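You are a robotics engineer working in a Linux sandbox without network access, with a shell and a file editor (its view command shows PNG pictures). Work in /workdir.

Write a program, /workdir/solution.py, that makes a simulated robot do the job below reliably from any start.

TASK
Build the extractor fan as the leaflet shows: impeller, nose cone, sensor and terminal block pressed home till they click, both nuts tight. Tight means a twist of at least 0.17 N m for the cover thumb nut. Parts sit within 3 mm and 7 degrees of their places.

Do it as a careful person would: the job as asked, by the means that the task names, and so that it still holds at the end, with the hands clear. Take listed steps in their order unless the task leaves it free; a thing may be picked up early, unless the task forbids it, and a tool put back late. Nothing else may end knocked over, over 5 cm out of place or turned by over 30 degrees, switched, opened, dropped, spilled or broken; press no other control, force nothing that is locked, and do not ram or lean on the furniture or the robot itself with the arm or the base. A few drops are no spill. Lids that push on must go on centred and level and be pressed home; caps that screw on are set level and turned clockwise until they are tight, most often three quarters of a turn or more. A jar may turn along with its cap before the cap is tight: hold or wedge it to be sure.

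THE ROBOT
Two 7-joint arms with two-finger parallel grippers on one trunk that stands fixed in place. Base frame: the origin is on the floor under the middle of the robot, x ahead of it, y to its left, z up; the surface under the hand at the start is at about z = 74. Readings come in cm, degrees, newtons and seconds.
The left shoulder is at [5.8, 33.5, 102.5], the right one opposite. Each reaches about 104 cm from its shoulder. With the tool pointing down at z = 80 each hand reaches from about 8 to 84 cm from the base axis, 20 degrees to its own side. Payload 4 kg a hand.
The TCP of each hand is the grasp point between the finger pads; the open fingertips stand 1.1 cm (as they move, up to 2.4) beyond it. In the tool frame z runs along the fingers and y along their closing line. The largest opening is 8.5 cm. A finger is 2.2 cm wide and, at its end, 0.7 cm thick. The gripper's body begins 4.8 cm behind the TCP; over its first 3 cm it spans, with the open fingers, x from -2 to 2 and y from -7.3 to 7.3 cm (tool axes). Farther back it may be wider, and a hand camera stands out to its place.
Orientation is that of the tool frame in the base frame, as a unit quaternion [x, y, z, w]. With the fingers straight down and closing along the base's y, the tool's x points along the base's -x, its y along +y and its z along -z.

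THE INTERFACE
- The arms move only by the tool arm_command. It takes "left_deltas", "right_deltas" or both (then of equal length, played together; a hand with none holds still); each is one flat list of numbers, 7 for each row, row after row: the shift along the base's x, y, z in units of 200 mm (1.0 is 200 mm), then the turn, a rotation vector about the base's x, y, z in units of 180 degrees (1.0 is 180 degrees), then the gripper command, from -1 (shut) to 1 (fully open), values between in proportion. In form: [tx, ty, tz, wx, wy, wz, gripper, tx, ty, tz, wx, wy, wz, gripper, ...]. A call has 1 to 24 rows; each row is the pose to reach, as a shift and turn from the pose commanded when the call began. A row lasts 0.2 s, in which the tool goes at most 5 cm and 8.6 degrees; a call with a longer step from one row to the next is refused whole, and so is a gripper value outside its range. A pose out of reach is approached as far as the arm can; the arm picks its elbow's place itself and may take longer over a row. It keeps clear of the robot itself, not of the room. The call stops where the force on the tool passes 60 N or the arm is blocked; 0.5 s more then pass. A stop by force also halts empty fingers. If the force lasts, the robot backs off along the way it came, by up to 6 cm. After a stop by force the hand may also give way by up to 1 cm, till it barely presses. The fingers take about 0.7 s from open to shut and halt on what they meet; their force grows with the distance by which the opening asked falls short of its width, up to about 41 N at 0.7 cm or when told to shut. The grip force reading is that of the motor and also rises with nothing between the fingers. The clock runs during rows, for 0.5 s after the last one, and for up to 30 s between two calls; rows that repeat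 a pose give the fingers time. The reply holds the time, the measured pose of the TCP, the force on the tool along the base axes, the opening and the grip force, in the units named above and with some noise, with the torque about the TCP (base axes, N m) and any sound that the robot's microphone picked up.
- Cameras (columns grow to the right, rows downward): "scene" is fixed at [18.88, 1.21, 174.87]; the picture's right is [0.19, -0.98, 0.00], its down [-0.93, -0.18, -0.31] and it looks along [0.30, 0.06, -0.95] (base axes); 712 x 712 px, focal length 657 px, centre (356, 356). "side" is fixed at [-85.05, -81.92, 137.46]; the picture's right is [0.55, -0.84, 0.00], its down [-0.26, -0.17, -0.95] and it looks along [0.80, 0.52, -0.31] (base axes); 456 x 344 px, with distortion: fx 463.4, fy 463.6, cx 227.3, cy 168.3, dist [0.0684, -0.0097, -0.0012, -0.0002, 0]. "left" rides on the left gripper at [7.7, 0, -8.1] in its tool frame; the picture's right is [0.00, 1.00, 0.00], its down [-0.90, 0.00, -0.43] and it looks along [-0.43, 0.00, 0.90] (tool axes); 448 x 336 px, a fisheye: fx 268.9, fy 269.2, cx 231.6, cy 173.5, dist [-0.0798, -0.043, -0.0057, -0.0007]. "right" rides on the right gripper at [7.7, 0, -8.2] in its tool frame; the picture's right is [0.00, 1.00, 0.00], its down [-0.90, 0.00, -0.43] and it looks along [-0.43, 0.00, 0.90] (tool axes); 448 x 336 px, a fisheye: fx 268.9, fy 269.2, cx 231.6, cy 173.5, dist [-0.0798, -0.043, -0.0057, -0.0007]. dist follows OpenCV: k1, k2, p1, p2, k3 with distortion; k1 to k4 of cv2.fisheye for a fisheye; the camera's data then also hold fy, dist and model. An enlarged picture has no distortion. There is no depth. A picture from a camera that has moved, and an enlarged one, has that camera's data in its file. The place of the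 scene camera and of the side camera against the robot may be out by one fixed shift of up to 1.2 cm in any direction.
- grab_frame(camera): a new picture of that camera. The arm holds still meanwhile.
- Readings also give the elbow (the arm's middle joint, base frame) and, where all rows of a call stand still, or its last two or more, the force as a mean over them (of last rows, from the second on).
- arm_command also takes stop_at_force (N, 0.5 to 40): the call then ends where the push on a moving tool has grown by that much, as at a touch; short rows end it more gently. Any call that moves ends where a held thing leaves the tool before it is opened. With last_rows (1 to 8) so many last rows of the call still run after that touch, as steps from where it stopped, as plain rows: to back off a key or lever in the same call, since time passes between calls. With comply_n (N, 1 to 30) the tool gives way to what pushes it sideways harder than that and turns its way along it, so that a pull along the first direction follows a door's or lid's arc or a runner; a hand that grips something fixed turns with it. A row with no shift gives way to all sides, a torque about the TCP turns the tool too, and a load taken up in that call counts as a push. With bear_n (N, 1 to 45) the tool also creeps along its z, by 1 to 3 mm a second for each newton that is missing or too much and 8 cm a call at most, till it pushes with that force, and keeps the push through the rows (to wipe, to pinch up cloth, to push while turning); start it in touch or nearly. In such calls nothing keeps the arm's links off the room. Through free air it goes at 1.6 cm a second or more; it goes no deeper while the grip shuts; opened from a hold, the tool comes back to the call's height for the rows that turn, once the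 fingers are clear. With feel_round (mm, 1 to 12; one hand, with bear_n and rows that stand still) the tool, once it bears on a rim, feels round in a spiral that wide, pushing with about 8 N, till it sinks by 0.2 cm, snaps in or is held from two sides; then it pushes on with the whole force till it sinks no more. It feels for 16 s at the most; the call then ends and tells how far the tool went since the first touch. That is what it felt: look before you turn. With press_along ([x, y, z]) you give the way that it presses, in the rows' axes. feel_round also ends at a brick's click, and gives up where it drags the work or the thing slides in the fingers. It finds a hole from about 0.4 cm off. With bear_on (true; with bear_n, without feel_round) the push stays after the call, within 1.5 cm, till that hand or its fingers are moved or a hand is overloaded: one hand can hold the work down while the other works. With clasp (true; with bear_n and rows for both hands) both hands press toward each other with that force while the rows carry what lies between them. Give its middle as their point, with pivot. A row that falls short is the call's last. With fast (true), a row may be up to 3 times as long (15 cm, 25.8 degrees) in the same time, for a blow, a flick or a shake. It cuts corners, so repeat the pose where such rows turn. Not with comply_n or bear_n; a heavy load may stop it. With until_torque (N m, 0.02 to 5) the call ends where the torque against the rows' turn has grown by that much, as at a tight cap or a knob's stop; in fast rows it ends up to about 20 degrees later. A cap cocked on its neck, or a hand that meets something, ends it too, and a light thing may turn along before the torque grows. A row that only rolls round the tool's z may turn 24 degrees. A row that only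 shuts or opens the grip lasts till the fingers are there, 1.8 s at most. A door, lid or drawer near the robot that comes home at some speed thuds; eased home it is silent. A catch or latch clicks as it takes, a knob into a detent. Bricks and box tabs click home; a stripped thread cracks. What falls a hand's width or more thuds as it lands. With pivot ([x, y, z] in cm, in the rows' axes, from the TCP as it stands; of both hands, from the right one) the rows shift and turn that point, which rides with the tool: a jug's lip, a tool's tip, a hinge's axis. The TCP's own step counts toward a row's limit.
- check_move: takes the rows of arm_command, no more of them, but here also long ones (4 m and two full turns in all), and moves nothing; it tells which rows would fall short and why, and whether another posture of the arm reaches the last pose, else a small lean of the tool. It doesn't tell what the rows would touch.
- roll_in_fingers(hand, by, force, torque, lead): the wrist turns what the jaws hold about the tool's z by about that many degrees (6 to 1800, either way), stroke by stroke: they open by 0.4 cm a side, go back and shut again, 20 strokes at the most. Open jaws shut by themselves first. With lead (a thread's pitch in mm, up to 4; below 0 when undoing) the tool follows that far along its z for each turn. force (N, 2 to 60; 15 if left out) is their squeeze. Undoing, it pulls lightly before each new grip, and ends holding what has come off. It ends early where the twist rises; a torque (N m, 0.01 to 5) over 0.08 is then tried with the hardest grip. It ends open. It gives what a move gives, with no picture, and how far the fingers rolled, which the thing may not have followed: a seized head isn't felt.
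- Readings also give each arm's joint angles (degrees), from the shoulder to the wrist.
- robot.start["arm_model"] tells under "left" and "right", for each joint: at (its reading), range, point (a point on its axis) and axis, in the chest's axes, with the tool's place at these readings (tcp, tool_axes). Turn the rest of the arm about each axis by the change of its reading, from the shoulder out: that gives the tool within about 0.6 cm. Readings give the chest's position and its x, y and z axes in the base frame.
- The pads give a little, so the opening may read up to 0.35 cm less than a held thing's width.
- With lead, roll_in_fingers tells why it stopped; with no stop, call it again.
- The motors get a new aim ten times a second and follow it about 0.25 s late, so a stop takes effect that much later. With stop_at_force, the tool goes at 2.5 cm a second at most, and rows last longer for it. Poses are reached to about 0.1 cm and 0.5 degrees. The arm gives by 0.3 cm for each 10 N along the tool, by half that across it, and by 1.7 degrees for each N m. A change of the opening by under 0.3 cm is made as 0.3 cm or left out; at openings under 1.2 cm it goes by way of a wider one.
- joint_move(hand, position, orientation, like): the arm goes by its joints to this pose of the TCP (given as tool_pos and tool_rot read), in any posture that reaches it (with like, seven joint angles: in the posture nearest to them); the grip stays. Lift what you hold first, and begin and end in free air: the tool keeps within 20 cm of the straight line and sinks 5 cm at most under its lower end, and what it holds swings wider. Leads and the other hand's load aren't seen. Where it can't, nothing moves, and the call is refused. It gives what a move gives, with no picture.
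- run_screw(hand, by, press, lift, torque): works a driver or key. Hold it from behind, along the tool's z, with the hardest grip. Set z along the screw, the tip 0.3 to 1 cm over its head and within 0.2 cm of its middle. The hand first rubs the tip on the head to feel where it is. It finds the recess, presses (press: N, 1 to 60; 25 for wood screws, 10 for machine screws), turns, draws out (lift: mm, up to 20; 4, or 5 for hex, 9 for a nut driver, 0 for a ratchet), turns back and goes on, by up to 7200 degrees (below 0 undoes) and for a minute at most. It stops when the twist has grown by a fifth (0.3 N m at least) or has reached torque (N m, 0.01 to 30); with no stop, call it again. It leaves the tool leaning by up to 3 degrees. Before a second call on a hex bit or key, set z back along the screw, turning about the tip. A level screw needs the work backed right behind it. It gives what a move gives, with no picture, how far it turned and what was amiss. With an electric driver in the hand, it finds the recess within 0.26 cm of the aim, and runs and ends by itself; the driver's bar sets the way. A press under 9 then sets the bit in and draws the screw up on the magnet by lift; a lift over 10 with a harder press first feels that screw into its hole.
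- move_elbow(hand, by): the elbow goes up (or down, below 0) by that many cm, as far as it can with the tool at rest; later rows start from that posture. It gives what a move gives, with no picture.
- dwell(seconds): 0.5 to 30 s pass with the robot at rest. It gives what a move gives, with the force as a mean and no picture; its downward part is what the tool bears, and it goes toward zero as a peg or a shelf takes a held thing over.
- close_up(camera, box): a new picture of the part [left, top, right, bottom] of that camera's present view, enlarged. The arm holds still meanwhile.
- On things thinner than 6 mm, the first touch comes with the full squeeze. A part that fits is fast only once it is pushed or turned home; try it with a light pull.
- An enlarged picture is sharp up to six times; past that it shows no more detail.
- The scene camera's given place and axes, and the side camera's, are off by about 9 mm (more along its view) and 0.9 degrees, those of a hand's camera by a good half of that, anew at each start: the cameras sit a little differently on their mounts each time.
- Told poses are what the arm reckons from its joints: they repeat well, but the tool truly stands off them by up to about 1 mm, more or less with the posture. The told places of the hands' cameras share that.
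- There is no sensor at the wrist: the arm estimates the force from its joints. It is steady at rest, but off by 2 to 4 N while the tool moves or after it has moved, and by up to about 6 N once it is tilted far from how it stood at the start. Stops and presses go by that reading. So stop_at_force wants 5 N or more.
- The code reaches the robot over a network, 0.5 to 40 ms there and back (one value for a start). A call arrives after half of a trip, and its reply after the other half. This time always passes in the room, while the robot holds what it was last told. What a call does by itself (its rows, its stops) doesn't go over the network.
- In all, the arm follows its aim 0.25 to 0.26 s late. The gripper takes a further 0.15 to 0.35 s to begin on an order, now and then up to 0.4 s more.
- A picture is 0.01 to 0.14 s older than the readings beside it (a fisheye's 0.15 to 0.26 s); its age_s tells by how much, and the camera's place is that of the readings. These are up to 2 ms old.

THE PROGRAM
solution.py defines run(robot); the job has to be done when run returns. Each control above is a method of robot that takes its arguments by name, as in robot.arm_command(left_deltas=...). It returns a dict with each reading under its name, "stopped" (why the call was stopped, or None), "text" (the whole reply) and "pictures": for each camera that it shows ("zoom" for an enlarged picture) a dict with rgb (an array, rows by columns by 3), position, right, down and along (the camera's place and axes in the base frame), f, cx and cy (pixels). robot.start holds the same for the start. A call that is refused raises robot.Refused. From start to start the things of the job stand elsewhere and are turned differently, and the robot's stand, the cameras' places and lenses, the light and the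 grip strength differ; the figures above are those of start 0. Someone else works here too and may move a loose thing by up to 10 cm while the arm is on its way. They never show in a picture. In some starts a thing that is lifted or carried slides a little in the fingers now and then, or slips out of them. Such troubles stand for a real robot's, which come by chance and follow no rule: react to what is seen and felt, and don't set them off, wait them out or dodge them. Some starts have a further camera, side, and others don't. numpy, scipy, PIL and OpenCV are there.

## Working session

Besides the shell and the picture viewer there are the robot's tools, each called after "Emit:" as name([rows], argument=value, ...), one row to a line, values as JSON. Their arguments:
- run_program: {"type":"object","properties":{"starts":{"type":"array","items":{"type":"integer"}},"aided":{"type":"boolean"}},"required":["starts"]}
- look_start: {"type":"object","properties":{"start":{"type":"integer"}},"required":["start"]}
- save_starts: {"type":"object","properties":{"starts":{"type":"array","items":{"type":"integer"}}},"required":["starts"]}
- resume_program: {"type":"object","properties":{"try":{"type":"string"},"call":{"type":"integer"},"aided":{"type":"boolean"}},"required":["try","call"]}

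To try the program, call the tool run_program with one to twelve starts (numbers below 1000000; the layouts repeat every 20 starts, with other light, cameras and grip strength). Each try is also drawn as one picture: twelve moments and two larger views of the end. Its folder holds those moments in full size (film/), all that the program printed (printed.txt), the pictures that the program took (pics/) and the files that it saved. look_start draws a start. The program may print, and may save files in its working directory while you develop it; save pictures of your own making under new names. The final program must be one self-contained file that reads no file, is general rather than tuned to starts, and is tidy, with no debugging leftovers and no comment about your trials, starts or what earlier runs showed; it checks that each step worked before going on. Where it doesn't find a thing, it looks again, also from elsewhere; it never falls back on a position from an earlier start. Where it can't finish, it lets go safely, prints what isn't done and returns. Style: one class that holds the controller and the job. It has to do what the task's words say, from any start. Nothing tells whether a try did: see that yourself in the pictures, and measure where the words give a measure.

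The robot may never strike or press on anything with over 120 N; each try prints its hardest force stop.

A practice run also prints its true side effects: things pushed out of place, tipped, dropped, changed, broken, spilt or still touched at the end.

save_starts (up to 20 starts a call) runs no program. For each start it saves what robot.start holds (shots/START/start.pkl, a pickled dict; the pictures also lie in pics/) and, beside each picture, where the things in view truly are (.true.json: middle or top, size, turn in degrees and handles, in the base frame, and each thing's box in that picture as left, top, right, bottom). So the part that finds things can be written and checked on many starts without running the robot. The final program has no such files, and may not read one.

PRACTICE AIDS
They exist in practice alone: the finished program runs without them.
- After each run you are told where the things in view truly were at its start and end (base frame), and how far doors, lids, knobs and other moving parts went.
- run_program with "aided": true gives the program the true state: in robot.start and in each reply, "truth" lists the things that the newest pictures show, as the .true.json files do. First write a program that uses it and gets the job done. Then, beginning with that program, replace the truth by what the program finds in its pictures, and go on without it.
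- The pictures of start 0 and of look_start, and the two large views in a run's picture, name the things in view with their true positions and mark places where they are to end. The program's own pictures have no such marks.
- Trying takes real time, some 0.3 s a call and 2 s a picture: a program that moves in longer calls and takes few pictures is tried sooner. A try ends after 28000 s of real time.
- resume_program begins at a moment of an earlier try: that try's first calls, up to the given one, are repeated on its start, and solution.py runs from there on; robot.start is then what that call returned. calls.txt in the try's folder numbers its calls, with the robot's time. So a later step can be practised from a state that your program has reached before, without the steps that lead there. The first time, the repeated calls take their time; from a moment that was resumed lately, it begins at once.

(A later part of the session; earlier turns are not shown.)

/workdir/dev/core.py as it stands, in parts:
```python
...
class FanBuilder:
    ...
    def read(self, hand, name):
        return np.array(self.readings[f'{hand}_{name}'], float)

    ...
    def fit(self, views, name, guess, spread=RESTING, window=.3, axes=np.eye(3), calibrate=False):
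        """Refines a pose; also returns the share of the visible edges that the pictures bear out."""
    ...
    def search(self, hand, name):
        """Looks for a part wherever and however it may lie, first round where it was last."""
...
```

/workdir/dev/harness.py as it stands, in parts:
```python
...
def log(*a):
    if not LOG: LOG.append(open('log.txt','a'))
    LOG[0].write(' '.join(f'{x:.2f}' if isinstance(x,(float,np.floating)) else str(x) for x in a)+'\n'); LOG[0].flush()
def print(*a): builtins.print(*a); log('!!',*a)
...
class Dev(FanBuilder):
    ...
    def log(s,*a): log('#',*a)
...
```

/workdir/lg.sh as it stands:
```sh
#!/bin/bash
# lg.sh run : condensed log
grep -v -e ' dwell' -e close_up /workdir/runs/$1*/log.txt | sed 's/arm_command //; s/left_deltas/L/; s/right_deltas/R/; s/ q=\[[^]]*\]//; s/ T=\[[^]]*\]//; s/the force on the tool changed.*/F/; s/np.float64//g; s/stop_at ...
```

View /workdir/runs/033_start13/film.png

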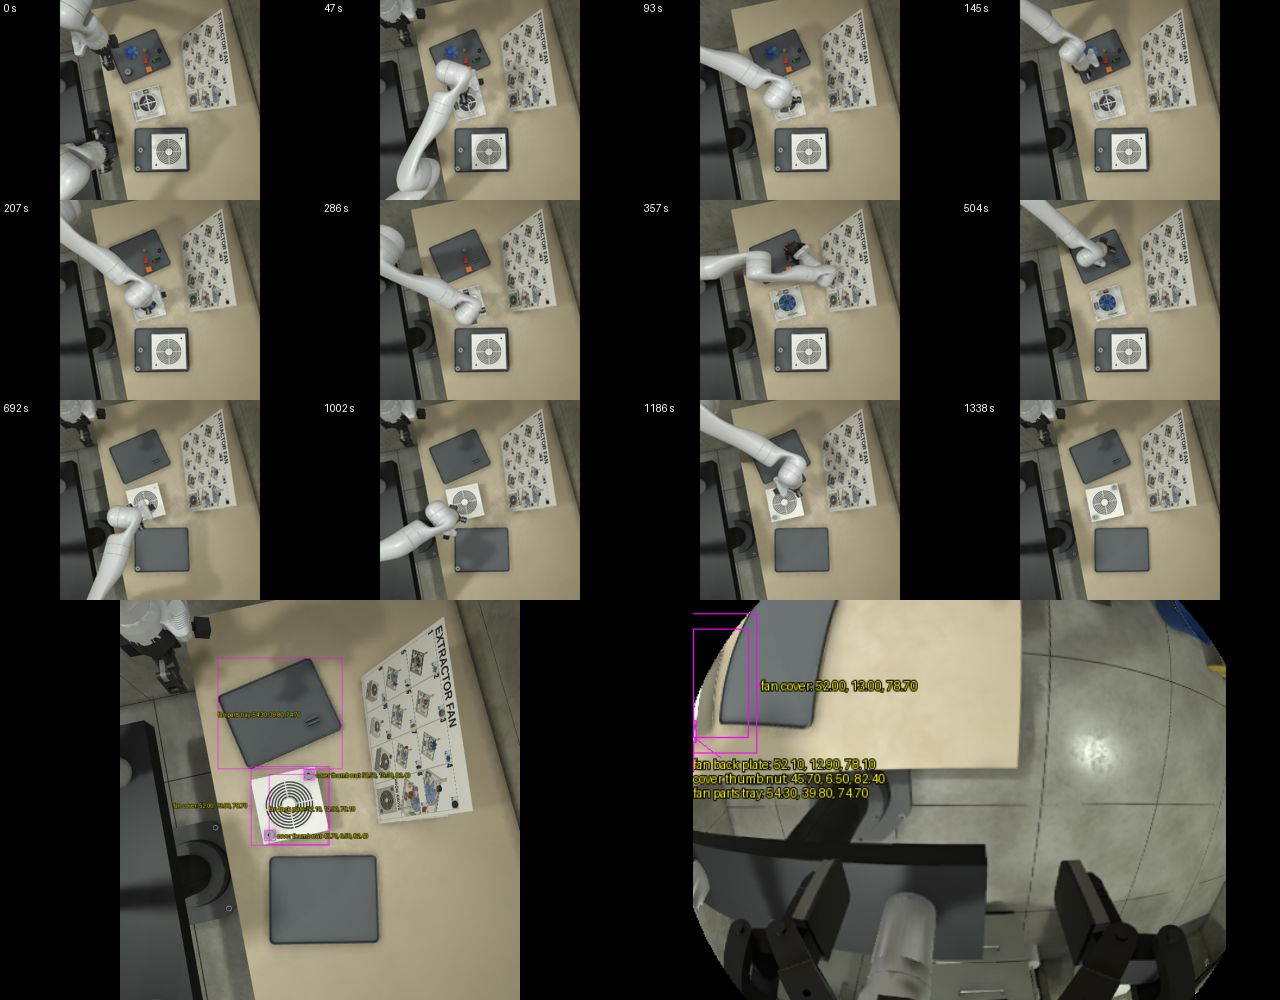

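```bash
cd /workdir && ./lg.sh 033_start13 | awk '/MARK install cover/{f=1} /MARK install second/{f=0} f' | cut -c1-210 | head -150
```

```text
# MARK install cover 331 t 566.00 cpu 89.09
# choose present right cover seating_grasps 0.74 open 4.80 hd -12 lean 0 strain 0.00
# choose pick right cover seating_grasps 0.74 open 4.80 hd -12 lean 0 strain 0.00
332 {L: 16} t=570.2 pos=[42.18, 26.65, 94.92] F=[-0.7, -1.1, 1.7] w=8.53 g=0.1
333 {L: 15} t=573.8 pos=[38.15, 41.94, 105.93] F=[-0.3, -1.4, 1.6] w=8.53 g=0.0
334 {R: 18} t=578.0 pos=[58.56, -13.67, 86.63] F=[0.0, 1.4, -1.7] w=4.82 g=0.1
# scan[measure] cover [0.69] | err[ 0.18 -0.01  0.06] yaw=-102.0 tilt=0 foot=74.4
# fit[measure] cover 0.73 [ 0.08 -0.03 -0.01] [-0.  -0.  -0.9] | err[ 0.11 -0.03  0.05] yaw=-102.0 tilt=0 foot=74.4
337 {R: 1} t=580.8 pos=[58.61, -13.68, 86.6] F=[-1.4, 3.3, -2.2] w=4.82 g=0.1
338 {R: 8, sf: 10} t=582.9 pos=[58.62, -13.67, 83.8] F=[-1.8, 1.8, 0.0] w=4.82 g=0.0
339 {R: 1} t=584.0 pos=[58.6, -13.66, 83.79] F=[-1.3, 2.2, -1.6] w=3.38 g=36.6
# fit[pick] cover 0.52 [ 0.   -0.06 -0.01] [-0.  -0.  -0.4] | err[ 0.11 -0.09  0.04] yaw=-102.0 tilt=0 foot=74.4
342 {R: 3} t=586.2 pos=[58.65, -13.74, 85.82] F=[-0.5, 2.8, -4.8] w=3.38 g=36.4
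# MARK insert 343 t 587.20 cpu 90.73
344 {R: 13} t=590.6 pos=[54.05, -3.11, 93.28] F=[-1.8, -0.4, -0.5] w=3.38 g=36.9
345 {R: 12} t=593.5 pos=[47.0, 12.96, 93.23] F=[-0.8, 0.7, -1.0] w=3.38 g=36.8
# fit[check_load] cover 0.65 [0.03 0.   0.01] [-0.1  0.4  0.1] | err[ 0.14 -0.06  0.06] yaw=-86.0 tilt=0 foot=83.8
# LOAD cover | err[ 0.14 -0.06  0.06] yaw=-86.0 tilt=0 foot=83.8
# fit[check_plate] plate 0.85 [ 0.09 -0.19 -0.  ] [ 0.   0.  -0.2] | err[-0.03 -0.08 -0.07] yaw=-88.0 tilt=0 foot=74.0
349 {R: 3} t=595.9 pos=[53.02, 13.07, 92.93] F=[-3.6, -0.6, -3.7] w=3.38 g=37.3
350 {R: 20, sf: 8} t=600.4 pos=[53.09, 12.98, 85.49] F=[0.0, -1.1, 0.3] w=3.38 g=36.7
351 {R: 14, sf: 8} t=604.2 pos=[53.07, 13.02, 83.94] F=[-2.1, 0.9, 0.7] w=3.38 g=36.8 || stopped in row 14 (right hand): F
352 {R: 5} t=605.7 pos=[53.07, 13.03, 83.94] F=[-2.5, -0.5, 7.8] w=3.38 g=37.2
353 {R: 5} t=607.2 pos=[53.07, 13.05, 83.94] F=[-3.4, -2.6, 17.4] w=3.38 g=36.5
354 {R: 2} t=608.1 pos=[53.08, 13.05, 83.94] F=[-2.6, -0.4, 8.0] w=3.38 g=36.7
355 {R: 1} t=610.1 pos=[53.09, 13.04, 83.94] F=[-1.7, 0.8, -1.1] w=4.07 g=0.1
356 {R: 3} t=611.3 pos=[52.99, 13.07, 86.33] F=[-0.8, 0.1, -1.1] w=4.07 g=0.0
# fit[standing_proud] cover 0.93 [-0.03  0.03  0.11] [-0.3 -0.2  0.8] | err[ 0.04 -0.05 -0.06] yaw=-87.0 tilt=0 foot=74.5
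# fit[standing_proud] cover 0.93 [-0.03  0.03 -0.49] [-0.3 -0.2  0.8] | err[ 0.04 -0.05 -0.06] yaw=-87.0 tilt=0 foot=74.5
# MARK install first nut 359 t 613.50 cpu 91.46
# choose present right first nut seating_grasps 0.64 open 3.90 hd 0 lean 0 strain 0.08
# choose pick right first nut seating_grasps 0.64 open 3.90 hd 0 lean 0 strain 0.08
360 {R: 15} t=618.9 pos=[44.35, -10.55, 80.52] F=[-1.9, 1.0, 1.9] w=3.82 g=0.0
# scan[measure] first nut [0.63] | err[ 0.13 -0.09  0.09] yaw=-174.0 tilt=0 foot=74.4
# fit[measure] first nut 0.82 [ 0.09 -0.03 -0.  ] [0.  0.  2.7] | err[ 0.12 -0.12  0.09] yaw=-174.0 tilt=0 foot=74.4
363 {R: 1} t=620.6 pos=[44.47, -10.58, 80.57] F=[-1.8, 0.7, 0.8] w=3.82 g=0.0
364 {R: 7, sf: 10} t=622.6 pos=[44.41, -10.55, 78.02] F=[-0.4, 2.4, -0.5] w=3.82 g=0.1
365 {R: 1} t=623.9 pos=[44.42, -10.55, 78.03] F=[-0.2, 2.3, -0.4] w=2.48 g=37.1
# fit[pick] first nut 0.66 [ 0.06 -0.06 -0.  ] [ 0.  0. -0.] | err[ 0.18 -0.13  0.09] yaw=-174.0 tilt=0 foot=74.4
368 {R: 3} t=626.0 pos=[44.45, -10.56, 80.07] F=[-1.0, 0.4, -0.7] w=2.48 g=36.8
# MARK insert 369 t 627.00 cpu 93.42
370 {R: 16} t=631.0 pos=[46.82, 6.39, 86.94] F=[-1.1, 0.7, 0.9] w=2.45 g=36.7
# fit[check_load] first nut 0.48 [-0.05 -0.03  0.  ] [ 0.  -0.1  0. ] | err[ 0.12 -0.01  0.09] yaw=-155.0 tilt=0 foot=83.3
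# LOAD first nut | err[ 0.12 -0.01  0.09] yaw=-155.0 tilt=0 foot=83.3
# fit[check_plate] cover 0.99 [-0.03  0.03  0.02] [-0.  0.  1.] | err[ 0.04 -0.05 -0.15] yaw=-87.0 tilt=0 foot=74.5
374 {R: 1} t=632.8 pos=[46.97, 6.26, 86.99] F=[-1.3, 2.6, 0.8] w=2.45 g=37.6
375 {R: 3, sf: 8} t=633.9 pos=[46.99, 6.25, 86.01] F=[-1.4, 0.0, 0.3] w=2.45 g=36.7
376 {R: 11, sf: 8} t=636.0 pos=[46.99, 6.33, 85.51] F=[-1.3, 3.2, 1.6] w=2.45 g=36.8 || stopped in row 8 (right hand): F
377 {R: 20} t=640.5 pos=[46.99, 6.34, 85.5] F=[-3.1, 0.3, 12.7] w=2.45 g=37.1
378 {R: 2} t=641.4 pos=[46.99, 6.34, 85.51] F=[-1.2, 3.3, 1.2] w=2.45 g=36.9
# UNWIND-no: WIGGLE first nut sank 0.00
379 {R: 8, sf: 8} t=642.9 pos=[47.0, 6.34, 85.51] F=[-1.5, 3.0, 1.5] w=2.45 g=36.8 || stopped in row 5 (right hand): F
380 {R: 2} t=644.0 pos=[46.95, 6.3, 86.98] F=[-1.1, 0.2, -0.4] w=2.45 g=36.9
# fit[check_load] first nut 0.56 [ 0.01 -0.02  0.  ] [-0.1  0.  -0. ] | err[0.18 0.03 0.05] yaw=-153.0 tilt=3 foot=83.3
# LOAD first nut | err[0.18 0.03 0.05] yaw=-153.0 tilt=3 foot=83.3
# fit[check_plate] cover 0.53 [-0.05  0.24 -0.  ] [-0.  -0.  -0.1] | err[ 0.58  0.49 -0.17] yaw=-87.0 tilt=0 foot=74.5
384 {R: 1} t=645.9 pos=[46.88, 6.51, 86.98] F=[-1.2, 2.0, -2.0] w=2.45 g=36.5
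385 {R: 3, sf: 8} t=647.0 pos=[46.94, 6.48, 86.0] F=[-2.0, 0.1, -0.8] w=2.45 g=36.7
386 {R: 11, sf: 8} t=648.6 pos=[46.94, 6.49, 85.89] F=[0.1, 1.7, 0.5] w=2.45 g=36.7 || stopped in row 6 (right hand): F
387 {R: 20} t=653.1 pos=[46.98, 6.57, 85.89] F=[-0.8, 0.9, 10.9] w=2.45 g=36.8
388 {R: 2} t=654.0 pos=[47.0, 6.58, 85.9] F=[-0.7, 1.8, 0.7] w=2.45 g=36.8
# UNWIND-no: WIGGLE first nut sank -0.01
389 {R: 10, sf: 8} t=655.6 pos=[46.98, 6.59, 85.9] F=[-2.3, 0.4, 0.4] w=2.45 g=37.1 || stopped in row 5 (right hand): F
390 {R: 3} t=656.7 pos=[46.91, 6.52, 87.04] F=[-2.1, 1.4, 0.6] w=2.45 g=36.7
# fit[check_load] first nut 0.53 [-0. -0.  0.] [-0.1  0.  -0. ] | err[ 0.13 -0.02  0.08] yaw=-153.0 tilt=4 foot=83.3
# LOAD first nut | err[ 0.13 -0.02  0.08] yaw=-153.0 tilt=4 foot=83.3
# fit[check_plate] cover 0.52 [ 0.02 -0.02 -0.  ] [-0.  -0.   0.7] | err[ 0.6   0.47 -0.17] yaw=-87.0 tilt=0 foot=74.5
394 {R: 1} t=658.6 pos=[47.23, 6.47, 87.03] F=[-3.3, 2.0, 1.7] w=2.45 g=36.6
395 {R: 3, sf: 8} t=659.7 pos=[47.21, 6.51, 86.04] F=[-1.9, 1.7, 0.0] w=2.45 g=36.6
396 {R: 11, sf: 8} t=661.4 pos=[47.22, 6.48, 85.89] F=[-2.9, 0.7, 0.1] w=2.45 g=36.4 || stopped in row 6 (right hand): F
397 {R: 20} t=665.9 pos=[47.29, 6.55, 85.86] F=[-1.3, 0.2, 12.3] w=2.45 g=36.0
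398 {R: 2} t=666.8 pos=[47.29, 6.55, 85.86] F=[-1.4, 1.3, 2.3] w=2.45 g=36.3
# UNWIND-no: WIGGLE first nut sank 0.03
399 {R: 10, sf: 8} t=668.4 pos=[47.3, 6.53, 85.86] F=[-3.0, 0.4, 1.8] w=2.45 g=36.8 || stopped in row 6 (right hand): F
400 {R: 3} t=669.7 pos=[47.05, 6.38, 87.01] F=[-0.2, 2.3, 0.5] w=2.45 g=37.4
# fit[check_load] first nut 0.56 [-0.01 -0.01  0.  ] [-0.1  0.1 -0. ] | err[0.12 0.07 0.04] yaw=-152.0 tilt=4 foot=83.3
# LOAD first nut | err[0.12 0.07 0.04] yaw=-152.0 tilt=4 foot=83.3
# fit[check_plate] cover 0.51 [-0.03  0.04 -0.  ] [-0.  -0.   0.2] | err[ 0.57  0.41 -0.17] yaw=-87.0 tilt=0 foot=74.5
404 {R: 1} t=671.5 pos=[46.76, 6.33, 86.96] F=[-1.4, 1.1, -1.1] w=2.45 g=36.7
405 {R: 3, sf: 8} t=672.6 pos=[46.84, 6.38, 86.03] F=[-1.1, 0.4, 0.8] w=2.45 g=37.0
406 {R: 11, sf: 8} t=674.4 pos=[46.83, 6.41, 85.9] F=[-1.5, 1.0, 1.3] w=2.45 g=36.8 || stopped in row 6 (right hand): F
407 {R: 20} t=678.9 pos=[46.89, 6.5, 85.89] F=[0.7, -0.2, 11.0] w=2.45 g=36.7
408 {R: 2} t=679.8 pos=[46.92, 6.51, 85.89] F=[-0.1, 1.2, 1.1] w=2.45 g=36.6
# UNWIND-no: WIGGLE first nut sank 0.01
409 {R: 10, sf: 8} t=681.4 pos=[46.91, 6.52, 85.89] F=[-1.1, 1.1, 2.1] w=2.45 g=36.7 || stopped in row 5 (right hand): F
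410 {R: 3} t=682.5 pos=[47.02, 6.43, 87.04] F=[-1.5, 1.7, -0.5] w=2.45 g=36.7
# fit[check_load] first nut 0.56 [-0.01  0.01  0.  ] [-0.1  0.1 -0. ] | err[0.22 0.   0.07] yaw=-152.0 tilt=5 foot=83.3
# LOAD first nut | err[0.22 0.   0.07] yaw=-152.0 tilt=5 foot=83.3
# fit[check_plate] cover 0.51 [0.03 0.01 0.  ] [-0.   0.   0.9] | err[ 0.6   0.43 -0.16] yaw=-87.0 tilt=0 foot=74.5
414 {R: 1} t=684.3 pos=[47.22, 6.16, 87.07] F=[-2.3, 1.3, -1.0] w=2.45 g=36.4
415 {R: 3, sf: 8} t=685.5 pos=[47.21, 6.17, 85.99] F=[-3.2, 0.9, 0.7] w=2.45 g=37.2
416 {R: 11, sf: 8} t=687.1 pos=[47.23, 6.2, 85.88] F=[-2.4, -0.2, 1.5] w=2.45 g=37.6 || stopped in row 6 (right hand): F
417 {R: 20} t=691.6 pos=[47.33, 6.29, 85.85] F=[-3.0, 1.9, 11.1] w=2.45 g=37.0
418 {R: 2} t=692.5 pos=[47.35, 6.29, 85.85] F=[-2.8, 3.1, 0.4] w=2.45 g=36.7
# UNWIND-no: WIGGLE first nut sank 0.03
419 {R: 10, sf: 8} t=694.1 pos=[47.36, 6.3, 85.85] F=[-2.7, 2.8, 0.4] w=2.45 g=36.9 || stopped in row 5 (right hand): F
420 {R: 3} t=695.2 pos=[47.12, 6.35, 86.99] F=[-1.7, 0.9, 0.8] w=2.45 g=36.9
# fit[check_load] first nut 0.56 [-0.01 -0.    0.  ] [-0.1  0.   0. ] | err[0.13 0.02 0.07] yaw=-151.0 tilt=6 foot=83.3
# LOAD first nut | err[0.13 0.02 0.07] yaw=-151.0 tilt=6 foot=83.3
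# fit[check_plate] cover 0.53 [ 0.01 -0.01 -0.  ] [-0.  -0.   2.1] | err[ 0.61  0.42 -0.17] yaw=-87.0 tilt=0 foot=74.5
424 {R: 1} t=697.0 pos=[47.4, 6.35, 87.08] F=[-1.6, 1.1, 0.4] w=2.45 g=36.9
425 {R: 3, sf: 8} t=698.2 pos=[47.41, 6.28, 85.94] F=[-3.4, 1.1, 2.3] w=2.45 g=36.9
426 {R: 11, sf: 8} t=700.0 pos=[47.42, 6.32, 85.85] F=[-2.5, 0.7, 1.3] w=2.45 g=36.7 || stopped in row 7 (right hand): F
427 {R: 20} t=704.5 pos=[47.49, 6.35, 85.16] F=[0.0, 2.3, -0.4] w=2.45 g=36.5
428 {R: 1} t=705.3 pos=[47.49, 6.34, 85.12] F=[-0.7, 2.2, -1.1] w=2.45 g=36.9
# UNWIND-no: WIGGLE first nut sank 0.73
429 {R: 5, sf: 8} t=707.0 pos=[47.5, 6.37, 85.04] F=[-2.1, 2.0, -1.0] w=2.45 g=36.5 || stopped in row 5 (right hand): F
430 {R: 1} t=708.1 pos=[47.5, 6.37, 85.04] F=[-2.2, 2.1, -1.4] w=3.24 g=0.1
431 {R: 3} t=709.9 pos=[47.5, 6.36, 87.89] F=[-1.0, 2.2, -0.9] w=3.24 g=0.0
# MARK screw 432 t 710.90 cpu 94.73
433 {R: 8} t=713.8 pos=[47.47, 6.13, 88.3] F=[-1.6, -0.1, -0.6] w=3.92 g=0.0
# fit[check_plate] cover 0.49 [-0.21  0.12 -0.  ] [-0.   0.   1.6] | err[ 0.5   0.64 -0.17] yaw=-88.0 tilt=0 foot=74.5
# fit[standing_proud] first nut 0.60 [ 0.01  0.04 -0.26] [-1.2  0.9  3.8] | err[ 0.11 -0.19 -0.51] yaw=-147.0 tilt=8 foot=81.2
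# fit[standing_proud] first nut 0.56 [ 0.01  0.04 -0.83] [-1.5  1.  -2.7] | err[ 0.11 -0.18 -0.48] yaw=-147.0 tilt=8 foot=81.2
437 {R: 1} t=715.7 pos=[47.44, 6.11, 87.38] F=[-0.1, 1.2, -0.6] w=3.92 g=0.0
438 {R: 8, sf: 8} t=717.8 pos=[47.45, 6.13, 84.42] F=[-1.0, 1.5, 0.3] w=3.92 g=0.1
439 roll_in_fingers {hand: right, by: 900, force: 20, torque: 0.08, lead: 1.0} t=783.6 pos=[47.14, 5.98, 84.78] F=[-0.4, 1.5, 1.1] w=3.85 g=0.1 || fingers rolled: 900.0 strokes: 6
440 {R: 1} t=784.3 pos=[47.15, 5.98, 84.79] F=[-0.4, 1.5, 1.2] w=3.85 g=0.0
441 {R: 3} t=785.5 pos=[47.17, 5.94, 87.87] F=[-0.5, 1.2, -1.5] w=3.85 g=0.0
442 {R: 15} t=789.2 pos=[47.21, 5.99, 87.63] F=[-0.9, 0.4, 0.2] w=3.85 g=0.1
443 {R: 15} t=792.7 pos=[47.41, 6.16, 87.38] F=[-1.2, 1.4, 0.1] w=3.85 g=0.0
# fit[check_plate] cover 0.43 [-0.08  0.19 -0.  ] [ 0.  -0.   1.7] | err[ 0.62  0.53 -0.17] yaw=-90.0 tilt=0 foot=74.5
!! Trouble: the back plate is not where it was.
446 {R: 1} t=794.7 pos=[47.37, 6.18, 87.37] F=[-2.2, 0.3, 1.2] w=4.82 g=0.1
447 {R: 4} t=796.0 pos=[47.43, 6.12, 91.43] F=[-1.7, 0.8, -2.9] w=4.82 g=0.1
448 {R: 11} t=798.8 pos=[47.26, 13.38, 107.3] F=[-1.7, -0.1, 0.4] w=8.53 g=0.1
# scan[find_plate] cover [0.87 0.67] | err[0.1  0.04 0.06] yaw=-90.0 tilt=0 foot=74.5
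# fit[find_plate] cover 0.95 [-0.08 -0.05 -0.  ] [-0.  -0.  -0.4] | err[ 0.02 -0.02  0.06] yaw=-90.0 tilt=0 foot=74.5
451 {R: 12} t=808.1 pos=[49.6, -14.01, 107.39] F=[0.1, 2.0, -0.6] w=8.53 g=0.1
# scan[find_tray] parts tray [0.97 0.52] | err[  0.92 -52.62   0.01] yaw=-79.0 tilt=0 foot=74.0
# fit[find_tray] parts tray 0.51 [-0.01  0.03 -0.  ] [ 0.  -0.   0.2] | err[  0.91 -52.59   0.01] yaw=-79.0 tilt=0 foot=74.0
# scan[<genexpr>] second nut [0.82 0.31 0.27] | err[0.01 0.01 0.09] yaw=162.0 tilt=0 foot=74.4
# fit[take_stock] second nut 0.76 [0.08 0.08 0.  ] [ 0.   0.  -1.8] | err[0.09 0.09 0.09] yaw=162.0 tilt=0 foot=74.4
# MARK install first nut 454 t 811.10 cpu 101.66
455 {R: 10} t=813.6 pos=[41.89, 6.21, 107.39] F=[-2.8, 0.7, 0.4] w=8.53 g=0.1
# scan[<genexpr>] first nut [0.54 0.29 0.08] | err[0.01 0.01 0.09] yaw=19.0 tilt=0 foot=81.3
# scan[<genexpr>] first nut [0.2  0.18 0.16] | err[0.51 8.41 0.25] yaw=19.0 tilt=0 foot=81.3
# scan[<genexpr>] first nut [0.44 0.39 0.08] | err[0.11 0.01 0.09] yaw=19.0 tilt=0 foot=81.3
458 {R: 15} t=820.2 pos=[47.3, 9.04, 89.86] F=[-0.8, 0.5, -0.3] w=8.53 g=0.0
461 {R: 15} t=825.0 pos=[50.56, 5.7, 89.87] F=[-2.8, 1.9, -0.3] w=8.53 g=0.1
# EXAMINE first nut [47.31  5.71 82.49] True [(0.84, 1.0), (0.83, 1.0), (0.83, 1.0), (0.81, 1.0), (0.81, 1.0), (0.8, 1.0), (0.79, 1.0), (0.65, -1.0)] rest [(0.53, 1.0)] | err[ 0.01 -0.06 -0.12] yaw=19.0 tilt=0 
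# choose present right first nut seating_grasps 0.97 open 3.90 hd 154 lean -2 strain 0.09
# choose pick right first nut seating_grasps 0.97 open 3.90 hd 154 lean -2 strain 0.09
464 {R: 13} t=833.4 pos=[48.77, 5.79, 88.55] F=[-2.7, 1.6, -0.2] w=3.92 g=0.2
465 {R: 12} t=836.3 pos=[47.21, 5.84, 87.36] F=[-2.2, 1.2, -1.1] w=3.92 g=0.0
# scan[measure] first nut [0.45] | err[-0.09  0.04 -0.12] yaw=19.0 tilt=0 foot=81.3
# fit[measure] first nut 0.86 [-0.07  0.06  0.  ] [-0.  -0.   1.8] | err[-0.05  0.   -0.12] yaw=19.0 tilt=0 foot=81.3
468 {R: 1} t=838.1 pos=[47.09, 5.88, 87.39] F=[-0.8, 1.7, 1.1] w=3.92 g=0.0
469 {R: 7, sf: 10} t=840.0 pos=[47.1, 5.85, 84.77] F=[-1.3, 0.1, 0.1] w=3.92 g=0.0
470 {R: 1} t=841.3 pos=[47.1, 5.84, 84.77] F=[-1.2, 0.1, 0.2] w=2.45 g=37.2
```

```bash
cd /workdir && ls runs/033_start13/ | grep -E '^(d|view)0(3[6-9]|4[0-4])' | tr '\n' ' '; cat dev/vw.py; cat mont.py; python3 mont.py /tmp/a.png 3 520 runs/033_start13/d0372.jpg runs/033_start13/d0373.jpg runs/033_start13/d0382.jpg runs/033_start13/d0383.jpg runs/033_start13/d0435.jpg runs/033_start13/d0436.jpg
```

```text
d0362.jpg d0367.jpg d0372.jpg d0373.jpg d0382.jpg d0383.jpg d0392.jpg d0393.jpg d0402.jpg d0403.jpg d0412.jpg d0413.jpg d0422.jpg d0423.jpg d0435.jpg d0436.jpg d0445.jpg view0362.pkl view0367.pkl view0372.pkl view0373.pkl view0382.pkl view0383.pkl view0392.pkl view0393.pkl view0402.pkl view0403.pkl view0412.pkl view0413.pkl view0422.pkl view0423.pkl view0435.pkl view0436.pkl view0445.pkl """vw.py OUT cols size view.pkl... : raw views montage"""
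import sys,pickle,cv2,numpy as np
sys.path[:0]=['/workdir/dev']
from PIL import Image
def load(p):
    d=pickle.load(open(p,'rb')); d['view']['rgb']=cv2.imdecode(d['view']['rgb'],1); return d
if __name__=='__main__':
    out,cols,size=sys.argv[1],int(sys.argv[2]),int(sys.argv[3]); L=sys.argv[4:]
    M=Image.new('RGB',(cols*size,-(-len(L)//cols)*size))
    for i,p in enumerate(L):
        im=load(p)['view']['rgb']; im=(255*(im/255)**.7).astype(np.uint8); M.paste(Image.fromarray(im).resize((size,size),Image.LANCZOS),(i%cols*size,i//cols*size))
    M.save(out)
import sys
from PIL import Image, ImageDraw
out,cols,size=sys.argv[1],int(sys.argv[2]),int(sys.argv[3])
fs=sys.argv[4:]
ims=[Image.open(f).convert('RGB') for f in fs]
w=size;h=max(int(size*i.size[1]/i.size[0]) for i in ims)
rows=(len(ims)+cols-1)//cols
M=Image.new('RGB',(w*cols,h*rows))
for k,i in enumerate(ims):
    i=i.resize((w,int(w*i.size[1]/i.size[0])),Image.LANCZOS)
    ImageDraw.Draw(i).text((3,3),fs[k].split('/')[-1],fill=(255,255,0))
    M.paste(i,((k%cols)*w,(k//cols)*h))
M.save(out)
```

View /tmp/a.png

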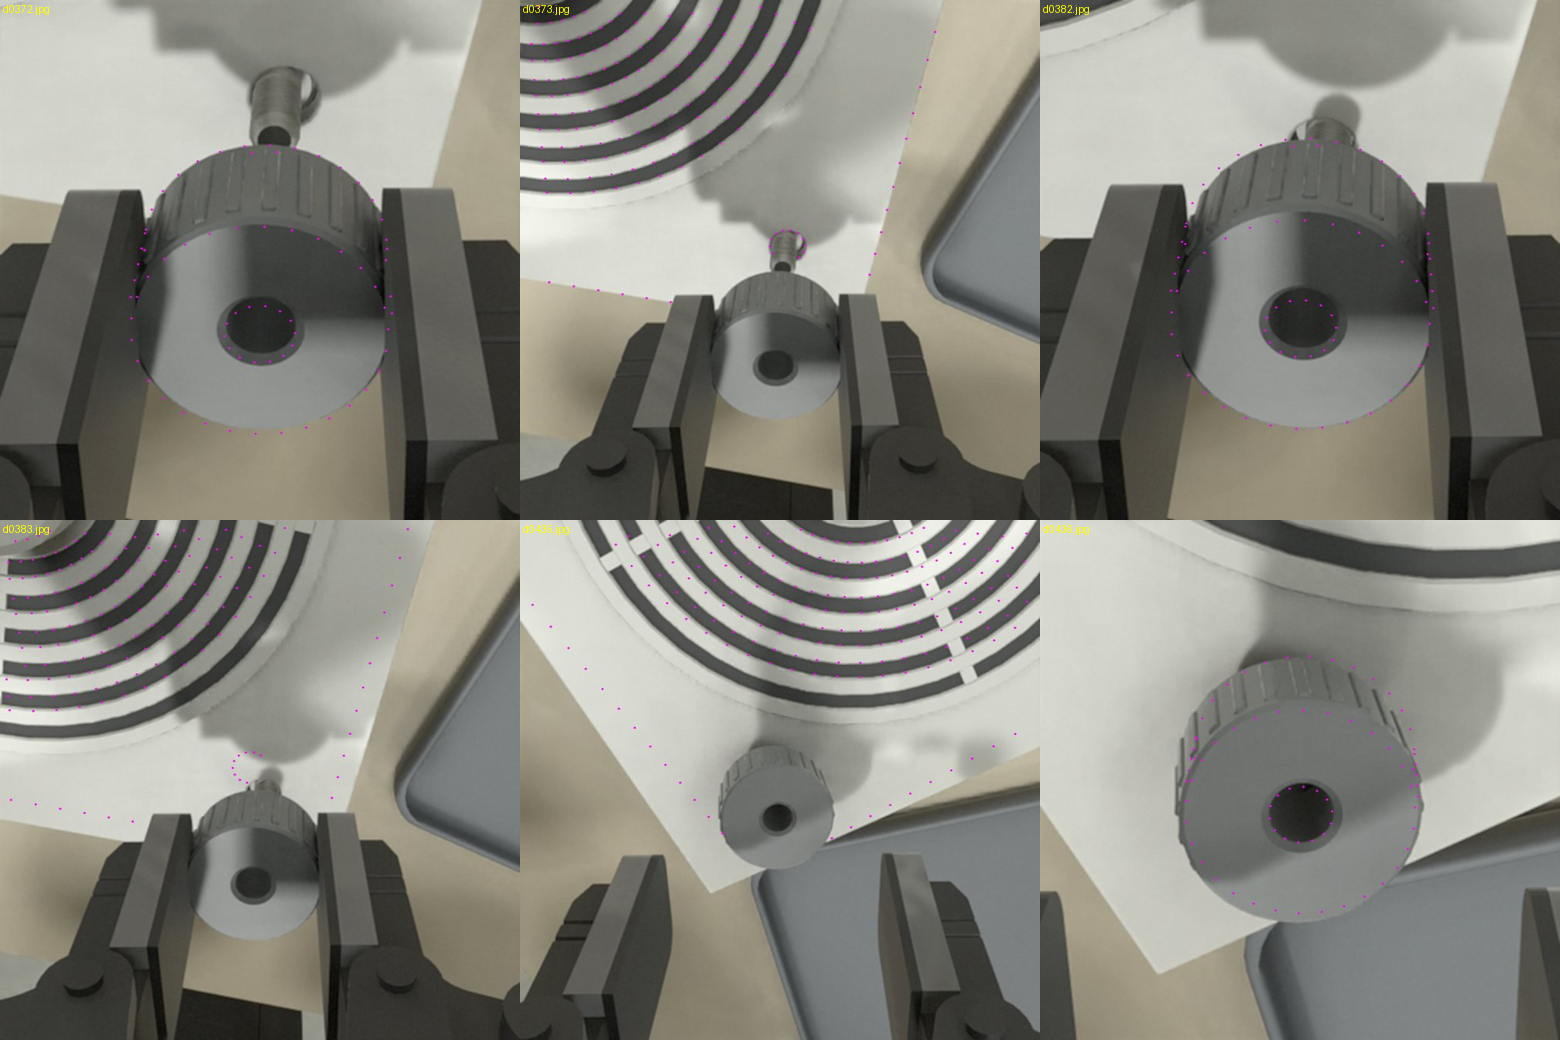

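```bash
cd /workdir && cat /tmp/ins.py; grep -H '^# mount' runs/02[5-8]*/log.txt runs/033*/log.txt | sed 's/runs.//; s/.log.txt:# mount//' | cut -c1-140
```

```text
import re,glob,ast,sys
for run in sorted(glob.glob(sys.argv[1])):
    L=open(run+'/log.txt').read().split('\n'); out=[]; cur=None
    for l in L:
        if l.startswith('# LOAD'):
            n=l[7:].split(' |')[0]
            if not out or out[-1][0]!=n: out.append([n])
            out[-1].append([]); cur=out[-1][-1]; 
        elif l.startswith('# MARK') or 'standing_proud' in l: cur=None
        elif cur is not None and 'arm_command' in l:
            z=ast.literal_eval(re.search(r'pos=(\[[^]]*\])',l)[1])[2]; cur.append((z,'stop_at' in l,'stopped' in l))
    s=[]
    for o in out:
        last=o[-1]; zmin=min(z for z,_,_ in last)
        s.append(o[0].split()[0][:5]+':'+'/'.join(f"{[z for z,sf,st in t if sf][-1]-zmin:.2f}" if any(sf for z,sf,st in t) else '?' for t in o[1:]))
    print(run[5:],' '.join(s))
025_start2 8 [ 0.73  0.29 -0.1 ] [ 0.62  0.07 -0.3 ] table 74.01 bright 135.86 noise 0.28
025_start2 8 [-0.25  0.77 -0.05] [0.16 0.24 0.16] table 74.08 bright 128.65 noise 0.36
025_start9 8 [ 0.69  0.12 -0.17] [-0.19 -0.39  0.23] table 74.01 bright 160.29 noise 0.29
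025_start9 8 [ 0.04 -0.35 -0.89] [ 0.23 -0.22  0.22] table 74.02 bright 142.84 noise 0.40
026_start10 8 [-0.05  0.2   0.25] [-0.72 -0.22 -0.2 ] table 73.95 bright 109.20 noise 0.32
026_start10 8 [ 0.12 -0.08 -0.46] [-0.58 -0.01  0.11] table 74.03 bright 97.54 noise 0.26
026_start2 8 [ 0.71  0.3  -0.09] [ 0.62  0.12 -0.37] table 74.01 bright 136.37 noise 0.28
026_start2 8 [-0.27  0.76 -0.04] [0.13 0.28 0.1 ] table 74.07 bright 129.09 noise 0.36
026_start6 8 [ 0.2  -0.55 -0.13] [-0.46  0.55  0.48] table 73.95 bright 146.16 noise 0.31
026_start6 8 [0.06 0.64 0.1 ] [-0.02 -0.28  0.19] table 74.04 bright 134.38 noise 0.35
028_start11 8 [-0.08  0.06  0.92] [0.33 0.37 0.36] table 74.04 bright 126.08 noise 0.27
028_start11 8 [ 0.23 -0.58  1.15] [-0.04 -0.12 -1.05] table 74.05 bright 102.47 noise 0.30
028_start2 8 [ 0.7   0.26 -0.09] [ 0.56  0.15 -0.48] table 74.00 bright 136.41 noise 0.28
028_start2 8 [-0.25  0.74 -0.01] [ 0.11  0.23 -0.  ] table 74.05 bright 132.98 noise 0.36
028_start7 8 [-0.05 -0.34  0.15] [-0.2  -0.22 -0.39] table 73.97 bright 120.82 noise 0.39
028_start7 8 [-0.22  0.3   0.93] [-0.37  0.07 -0.15] table 74.05 bright 110.23 noise 0.35
028_start8 8 [-0.36  0.14 -0.5 ] [-0.05  0.42  0.37] table 74.00 bright 117.10 noise 0.31
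028_start8 8 [0.43 0.21 0.12] [0.18 0.09 0.34] table 74.04 bright 113.34 noise 0.48
033_start12 8 [-0.21  0.41 -1.17] [-0.36 -0.23 -0.11] table 73.97 bright 113.00 noise 0.34
033_start12 8 [-0.48  0.41 -0.03] [-0.2  -0.46  0.4 ] table 74.03 bright 126.90 noise 0.45
033_start13 8 [ 0.64  0.05 -0.29] [0.08 0.64 0.32] table 73.89 bright 152.96 noise 0.24
033_start13 8 [-0.63  0.03 -0.44] [0.04 0.26 0.21] table 74.11 bright 127.67 noise 0.34
033_start14 8 [-0.24 -0.16  0.45] [ 0.36 -0.33  0.34] table 73.92 bright 115.81 noise 0.28
033_start14 8 [-0.05  0.13  0.4 ] [-0.21 -0.23 -0.21] table 74.06 bright 122.07 noise 0.34
033_start15 8 [-0.17 -0.15 -0.72] [ 0.05 -0.33 -0.21] table 73.94 bright 110.84 noise 0.37
033_start15 8 [-0.22 -0.54 -0.57] [ 0.01 -0.09 -0.47] table 74.04 bright 100.74 noise 0.29
```

```bash
cd /workdir && python3 /tmp/ins.py 'runs/02[5-8]*' | cut -c1-220; python3 /tmp/ins.py 'runs/033*' | cut -c1-220
```

```text
025_start2 motor:0.00 impel:0.16 nose:0.64/0.59/0.75/0.27 timer:0.00 capac:0.01
025_start9 motor:0.01 impel:0.13 nose:0.13 timer:0.31 capac:0.00 senso:0.81/0.16 termi:0.14 cover:0.01 first:0.01 secon:0.00
026_start10 motor:0.00 impel:0.23 nose:0.15 timer:0.00 capac:0.00 senso:0.14 termi:0.13 cover:0.01 first:0.00 secon:0.00
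026_start2 motor:0.00 impel:0.13 nose:0.21 timer:0.00 capac:0.00 senso:0.74
026_start6 motor:0.00 impel:0.15 nose:0.26 timer:0.00 capac:0.00 senso:0.13
027_start6 termi:0.13 cover:0.00 first:0.00 secon:0.01
028_start11 motor:0.00 impel:0.15 nose:0.12 timer:0.80 capac:0.00 senso:0.14 termi:0.80/0.78/0.87/0.14 cover:0.01 first:0.29/0.24/0.35/0.34/0.44/0.00 secon:0.00
028_start2 motor:0.00 impel:0.99 nose:0.17 timer:0.00 capac:0.00 senso:0.14 termi:0.15 cover:0.01 first:0.00 secon:0.01
028_start7 motor:0.01 impel:0.14 nose:0.12 timer:0.75 capac:0.00 senso:0.13 termi:0.13 cover:0.01 first:0.01 secon:0.00
028_start8 motor:0.01 impel:0.12 nose:0.21 timer:0.74/0.81 capac:0.00 senso:0.12 termi:0.88 cover:0.00 first:0.00 secon:0.01
033_start12 motor:0.00 impel:0.04 nose:0.21 timer:0.00 capac:0.00 senso:0.13 termi:0.17 cover:0.00 first:0.00 secon:0.04
033_start13 motor:0.00 impel:0.05 nose:0.16 timer:0.00 capac:0.01 senso:0.18 termi:0.11 cover:0.00 first:0.32/0.71/0.67/0.70/0.66/-0.15/0.01 secon:0.00
033_start14 motor:0.00 impel:0.03 nose:0.17 timer:0.74 capac:0.00 senso:0.11 termi:0.15 cover:0.00 first:0.00 secon:0.50/0.08
033_start15 motor:0.00 impel:0.14 nose:0.14 timer:0.01 capac:0.00 senso:0.13 termi:0.10 cover:0.00 first:0.01 secon:0.00
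```

```bash
cd /workdir && cat > /tmp/nutz.py <<'EOF'
import re,glob,ast,sys
for run in sorted(sum((glob.glob(g) for g in sys.argv[1:]),[])):
    L=open(run+'/log.txt').read().split('\n'); z=None; out=[]; on=False
    for i,l in enumerate(L):
        m=re.search(r'pos=(\[[^]]*\])',l)
        if m: z=ast.literal_eval(m[1])[2]
        if l.startswith('# fit[pick]') and 'nut' in l: z0=z; out.append(' ||'); on=True
        if l.startswith('# MARK screw') or l.startswith('# MARK install'): on=False
        if on and l.startswith('# LOAD'): e1=[float(x) for x in re.search(r'err\[([^]]*)\]',l)[1].split()]
        if on and l.startswith('# fit[check_plate]'):
            e2=[float(x) for x in re.search(r'err\[([^]]*)\]',l)[1].split()]; out.append(f' ({e1[0]-e2[0]:+.2f},{e1[1]-e2[1]:+.2f} s{l.split()[3]})')
        if on and 'stop_at' in l and 'stopped' in l: out.append(f'{z-z0:.2f}')
    if out: print(run[5:],' '.join(out))
EOF
python3 /tmp/nutz.py 'runs/02[5-9]*' 'runs/03*' | cut -c1-420
```

```text
025_start9  ||  (-0.07,+0.02 s0.99) 7.47  ||  (+0.05,+0.08 s0.88) 7.43
026_start10  ||  (-0.01,+0.00 s0.99) 7.48  ||  (+0.01,+0.03 s0.88) 7.46
027_start6  ||  (+0.00,+0.05 s0.99) 7.47  ||  (-0.03,+0.02 s0.85) 7.42
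028_start11  ||  (-0.15,+0.10 s0.91) 7.74  (-0.10,+0.07 s0.92) 7.69  (-0.15,+0.08 s0.91) 7.80  (-0.13,+0.03 s0.92) 7.79  (-0.12,+0.02 s0.93) 7.89  (-0.13,-0.02 s0.93) 7.45  ||  (+0.02,-0.04 s0.83) 7.47
028_start2  ||  (-0.02,+0.02 s1.00) 7.44  ||  (-0.01,+0.01 s0.87) 7.48
028_start7  ||  (-0.06,+0.02 s0.98) 7.46  ||  (-0.12,+0.05 s0.94) 7.55
028_start8  ||  (+0.00,+0.04 s0.92) 7.45  ||  (+0.03,+0.00 s0.92) 7.47
033_start12  ||  (+0.06,+0.04 s0.99) 7.45  ||  (+0.12,+0.01 s0.84) 7.46
033_start13  ||  (+0.08,+0.04 s0.99) 7.48 7.48  (-0.40,-0.46 s0.53) 7.86 7.87  (-0.47,-0.49 s0.52) 7.86 7.83  (-0.45,-0.34 s0.51) 7.87 7.86  (-0.38,-0.43 s0.51) 7.85 7.82  (-0.48,-0.40 s0.53) 7.82 7.01  ||  (+0.00,-0.03 s0.98) 0.43  ||  (-0.04,+0.03 s0.98) 7.16
033_start14  ||  (+0.03,+0.04 s0.99) 7.47  ||  (-0.21,-0.01 s0.98) 7.89 7.89  (-0.15,+0.05 s0.97) 7.67 7.47
033_start15  ||  (+0.03,-0.01 s0.99) 7.46  || -0.39  ||  (+0.08,+0.01 s0.88) 7.46
```

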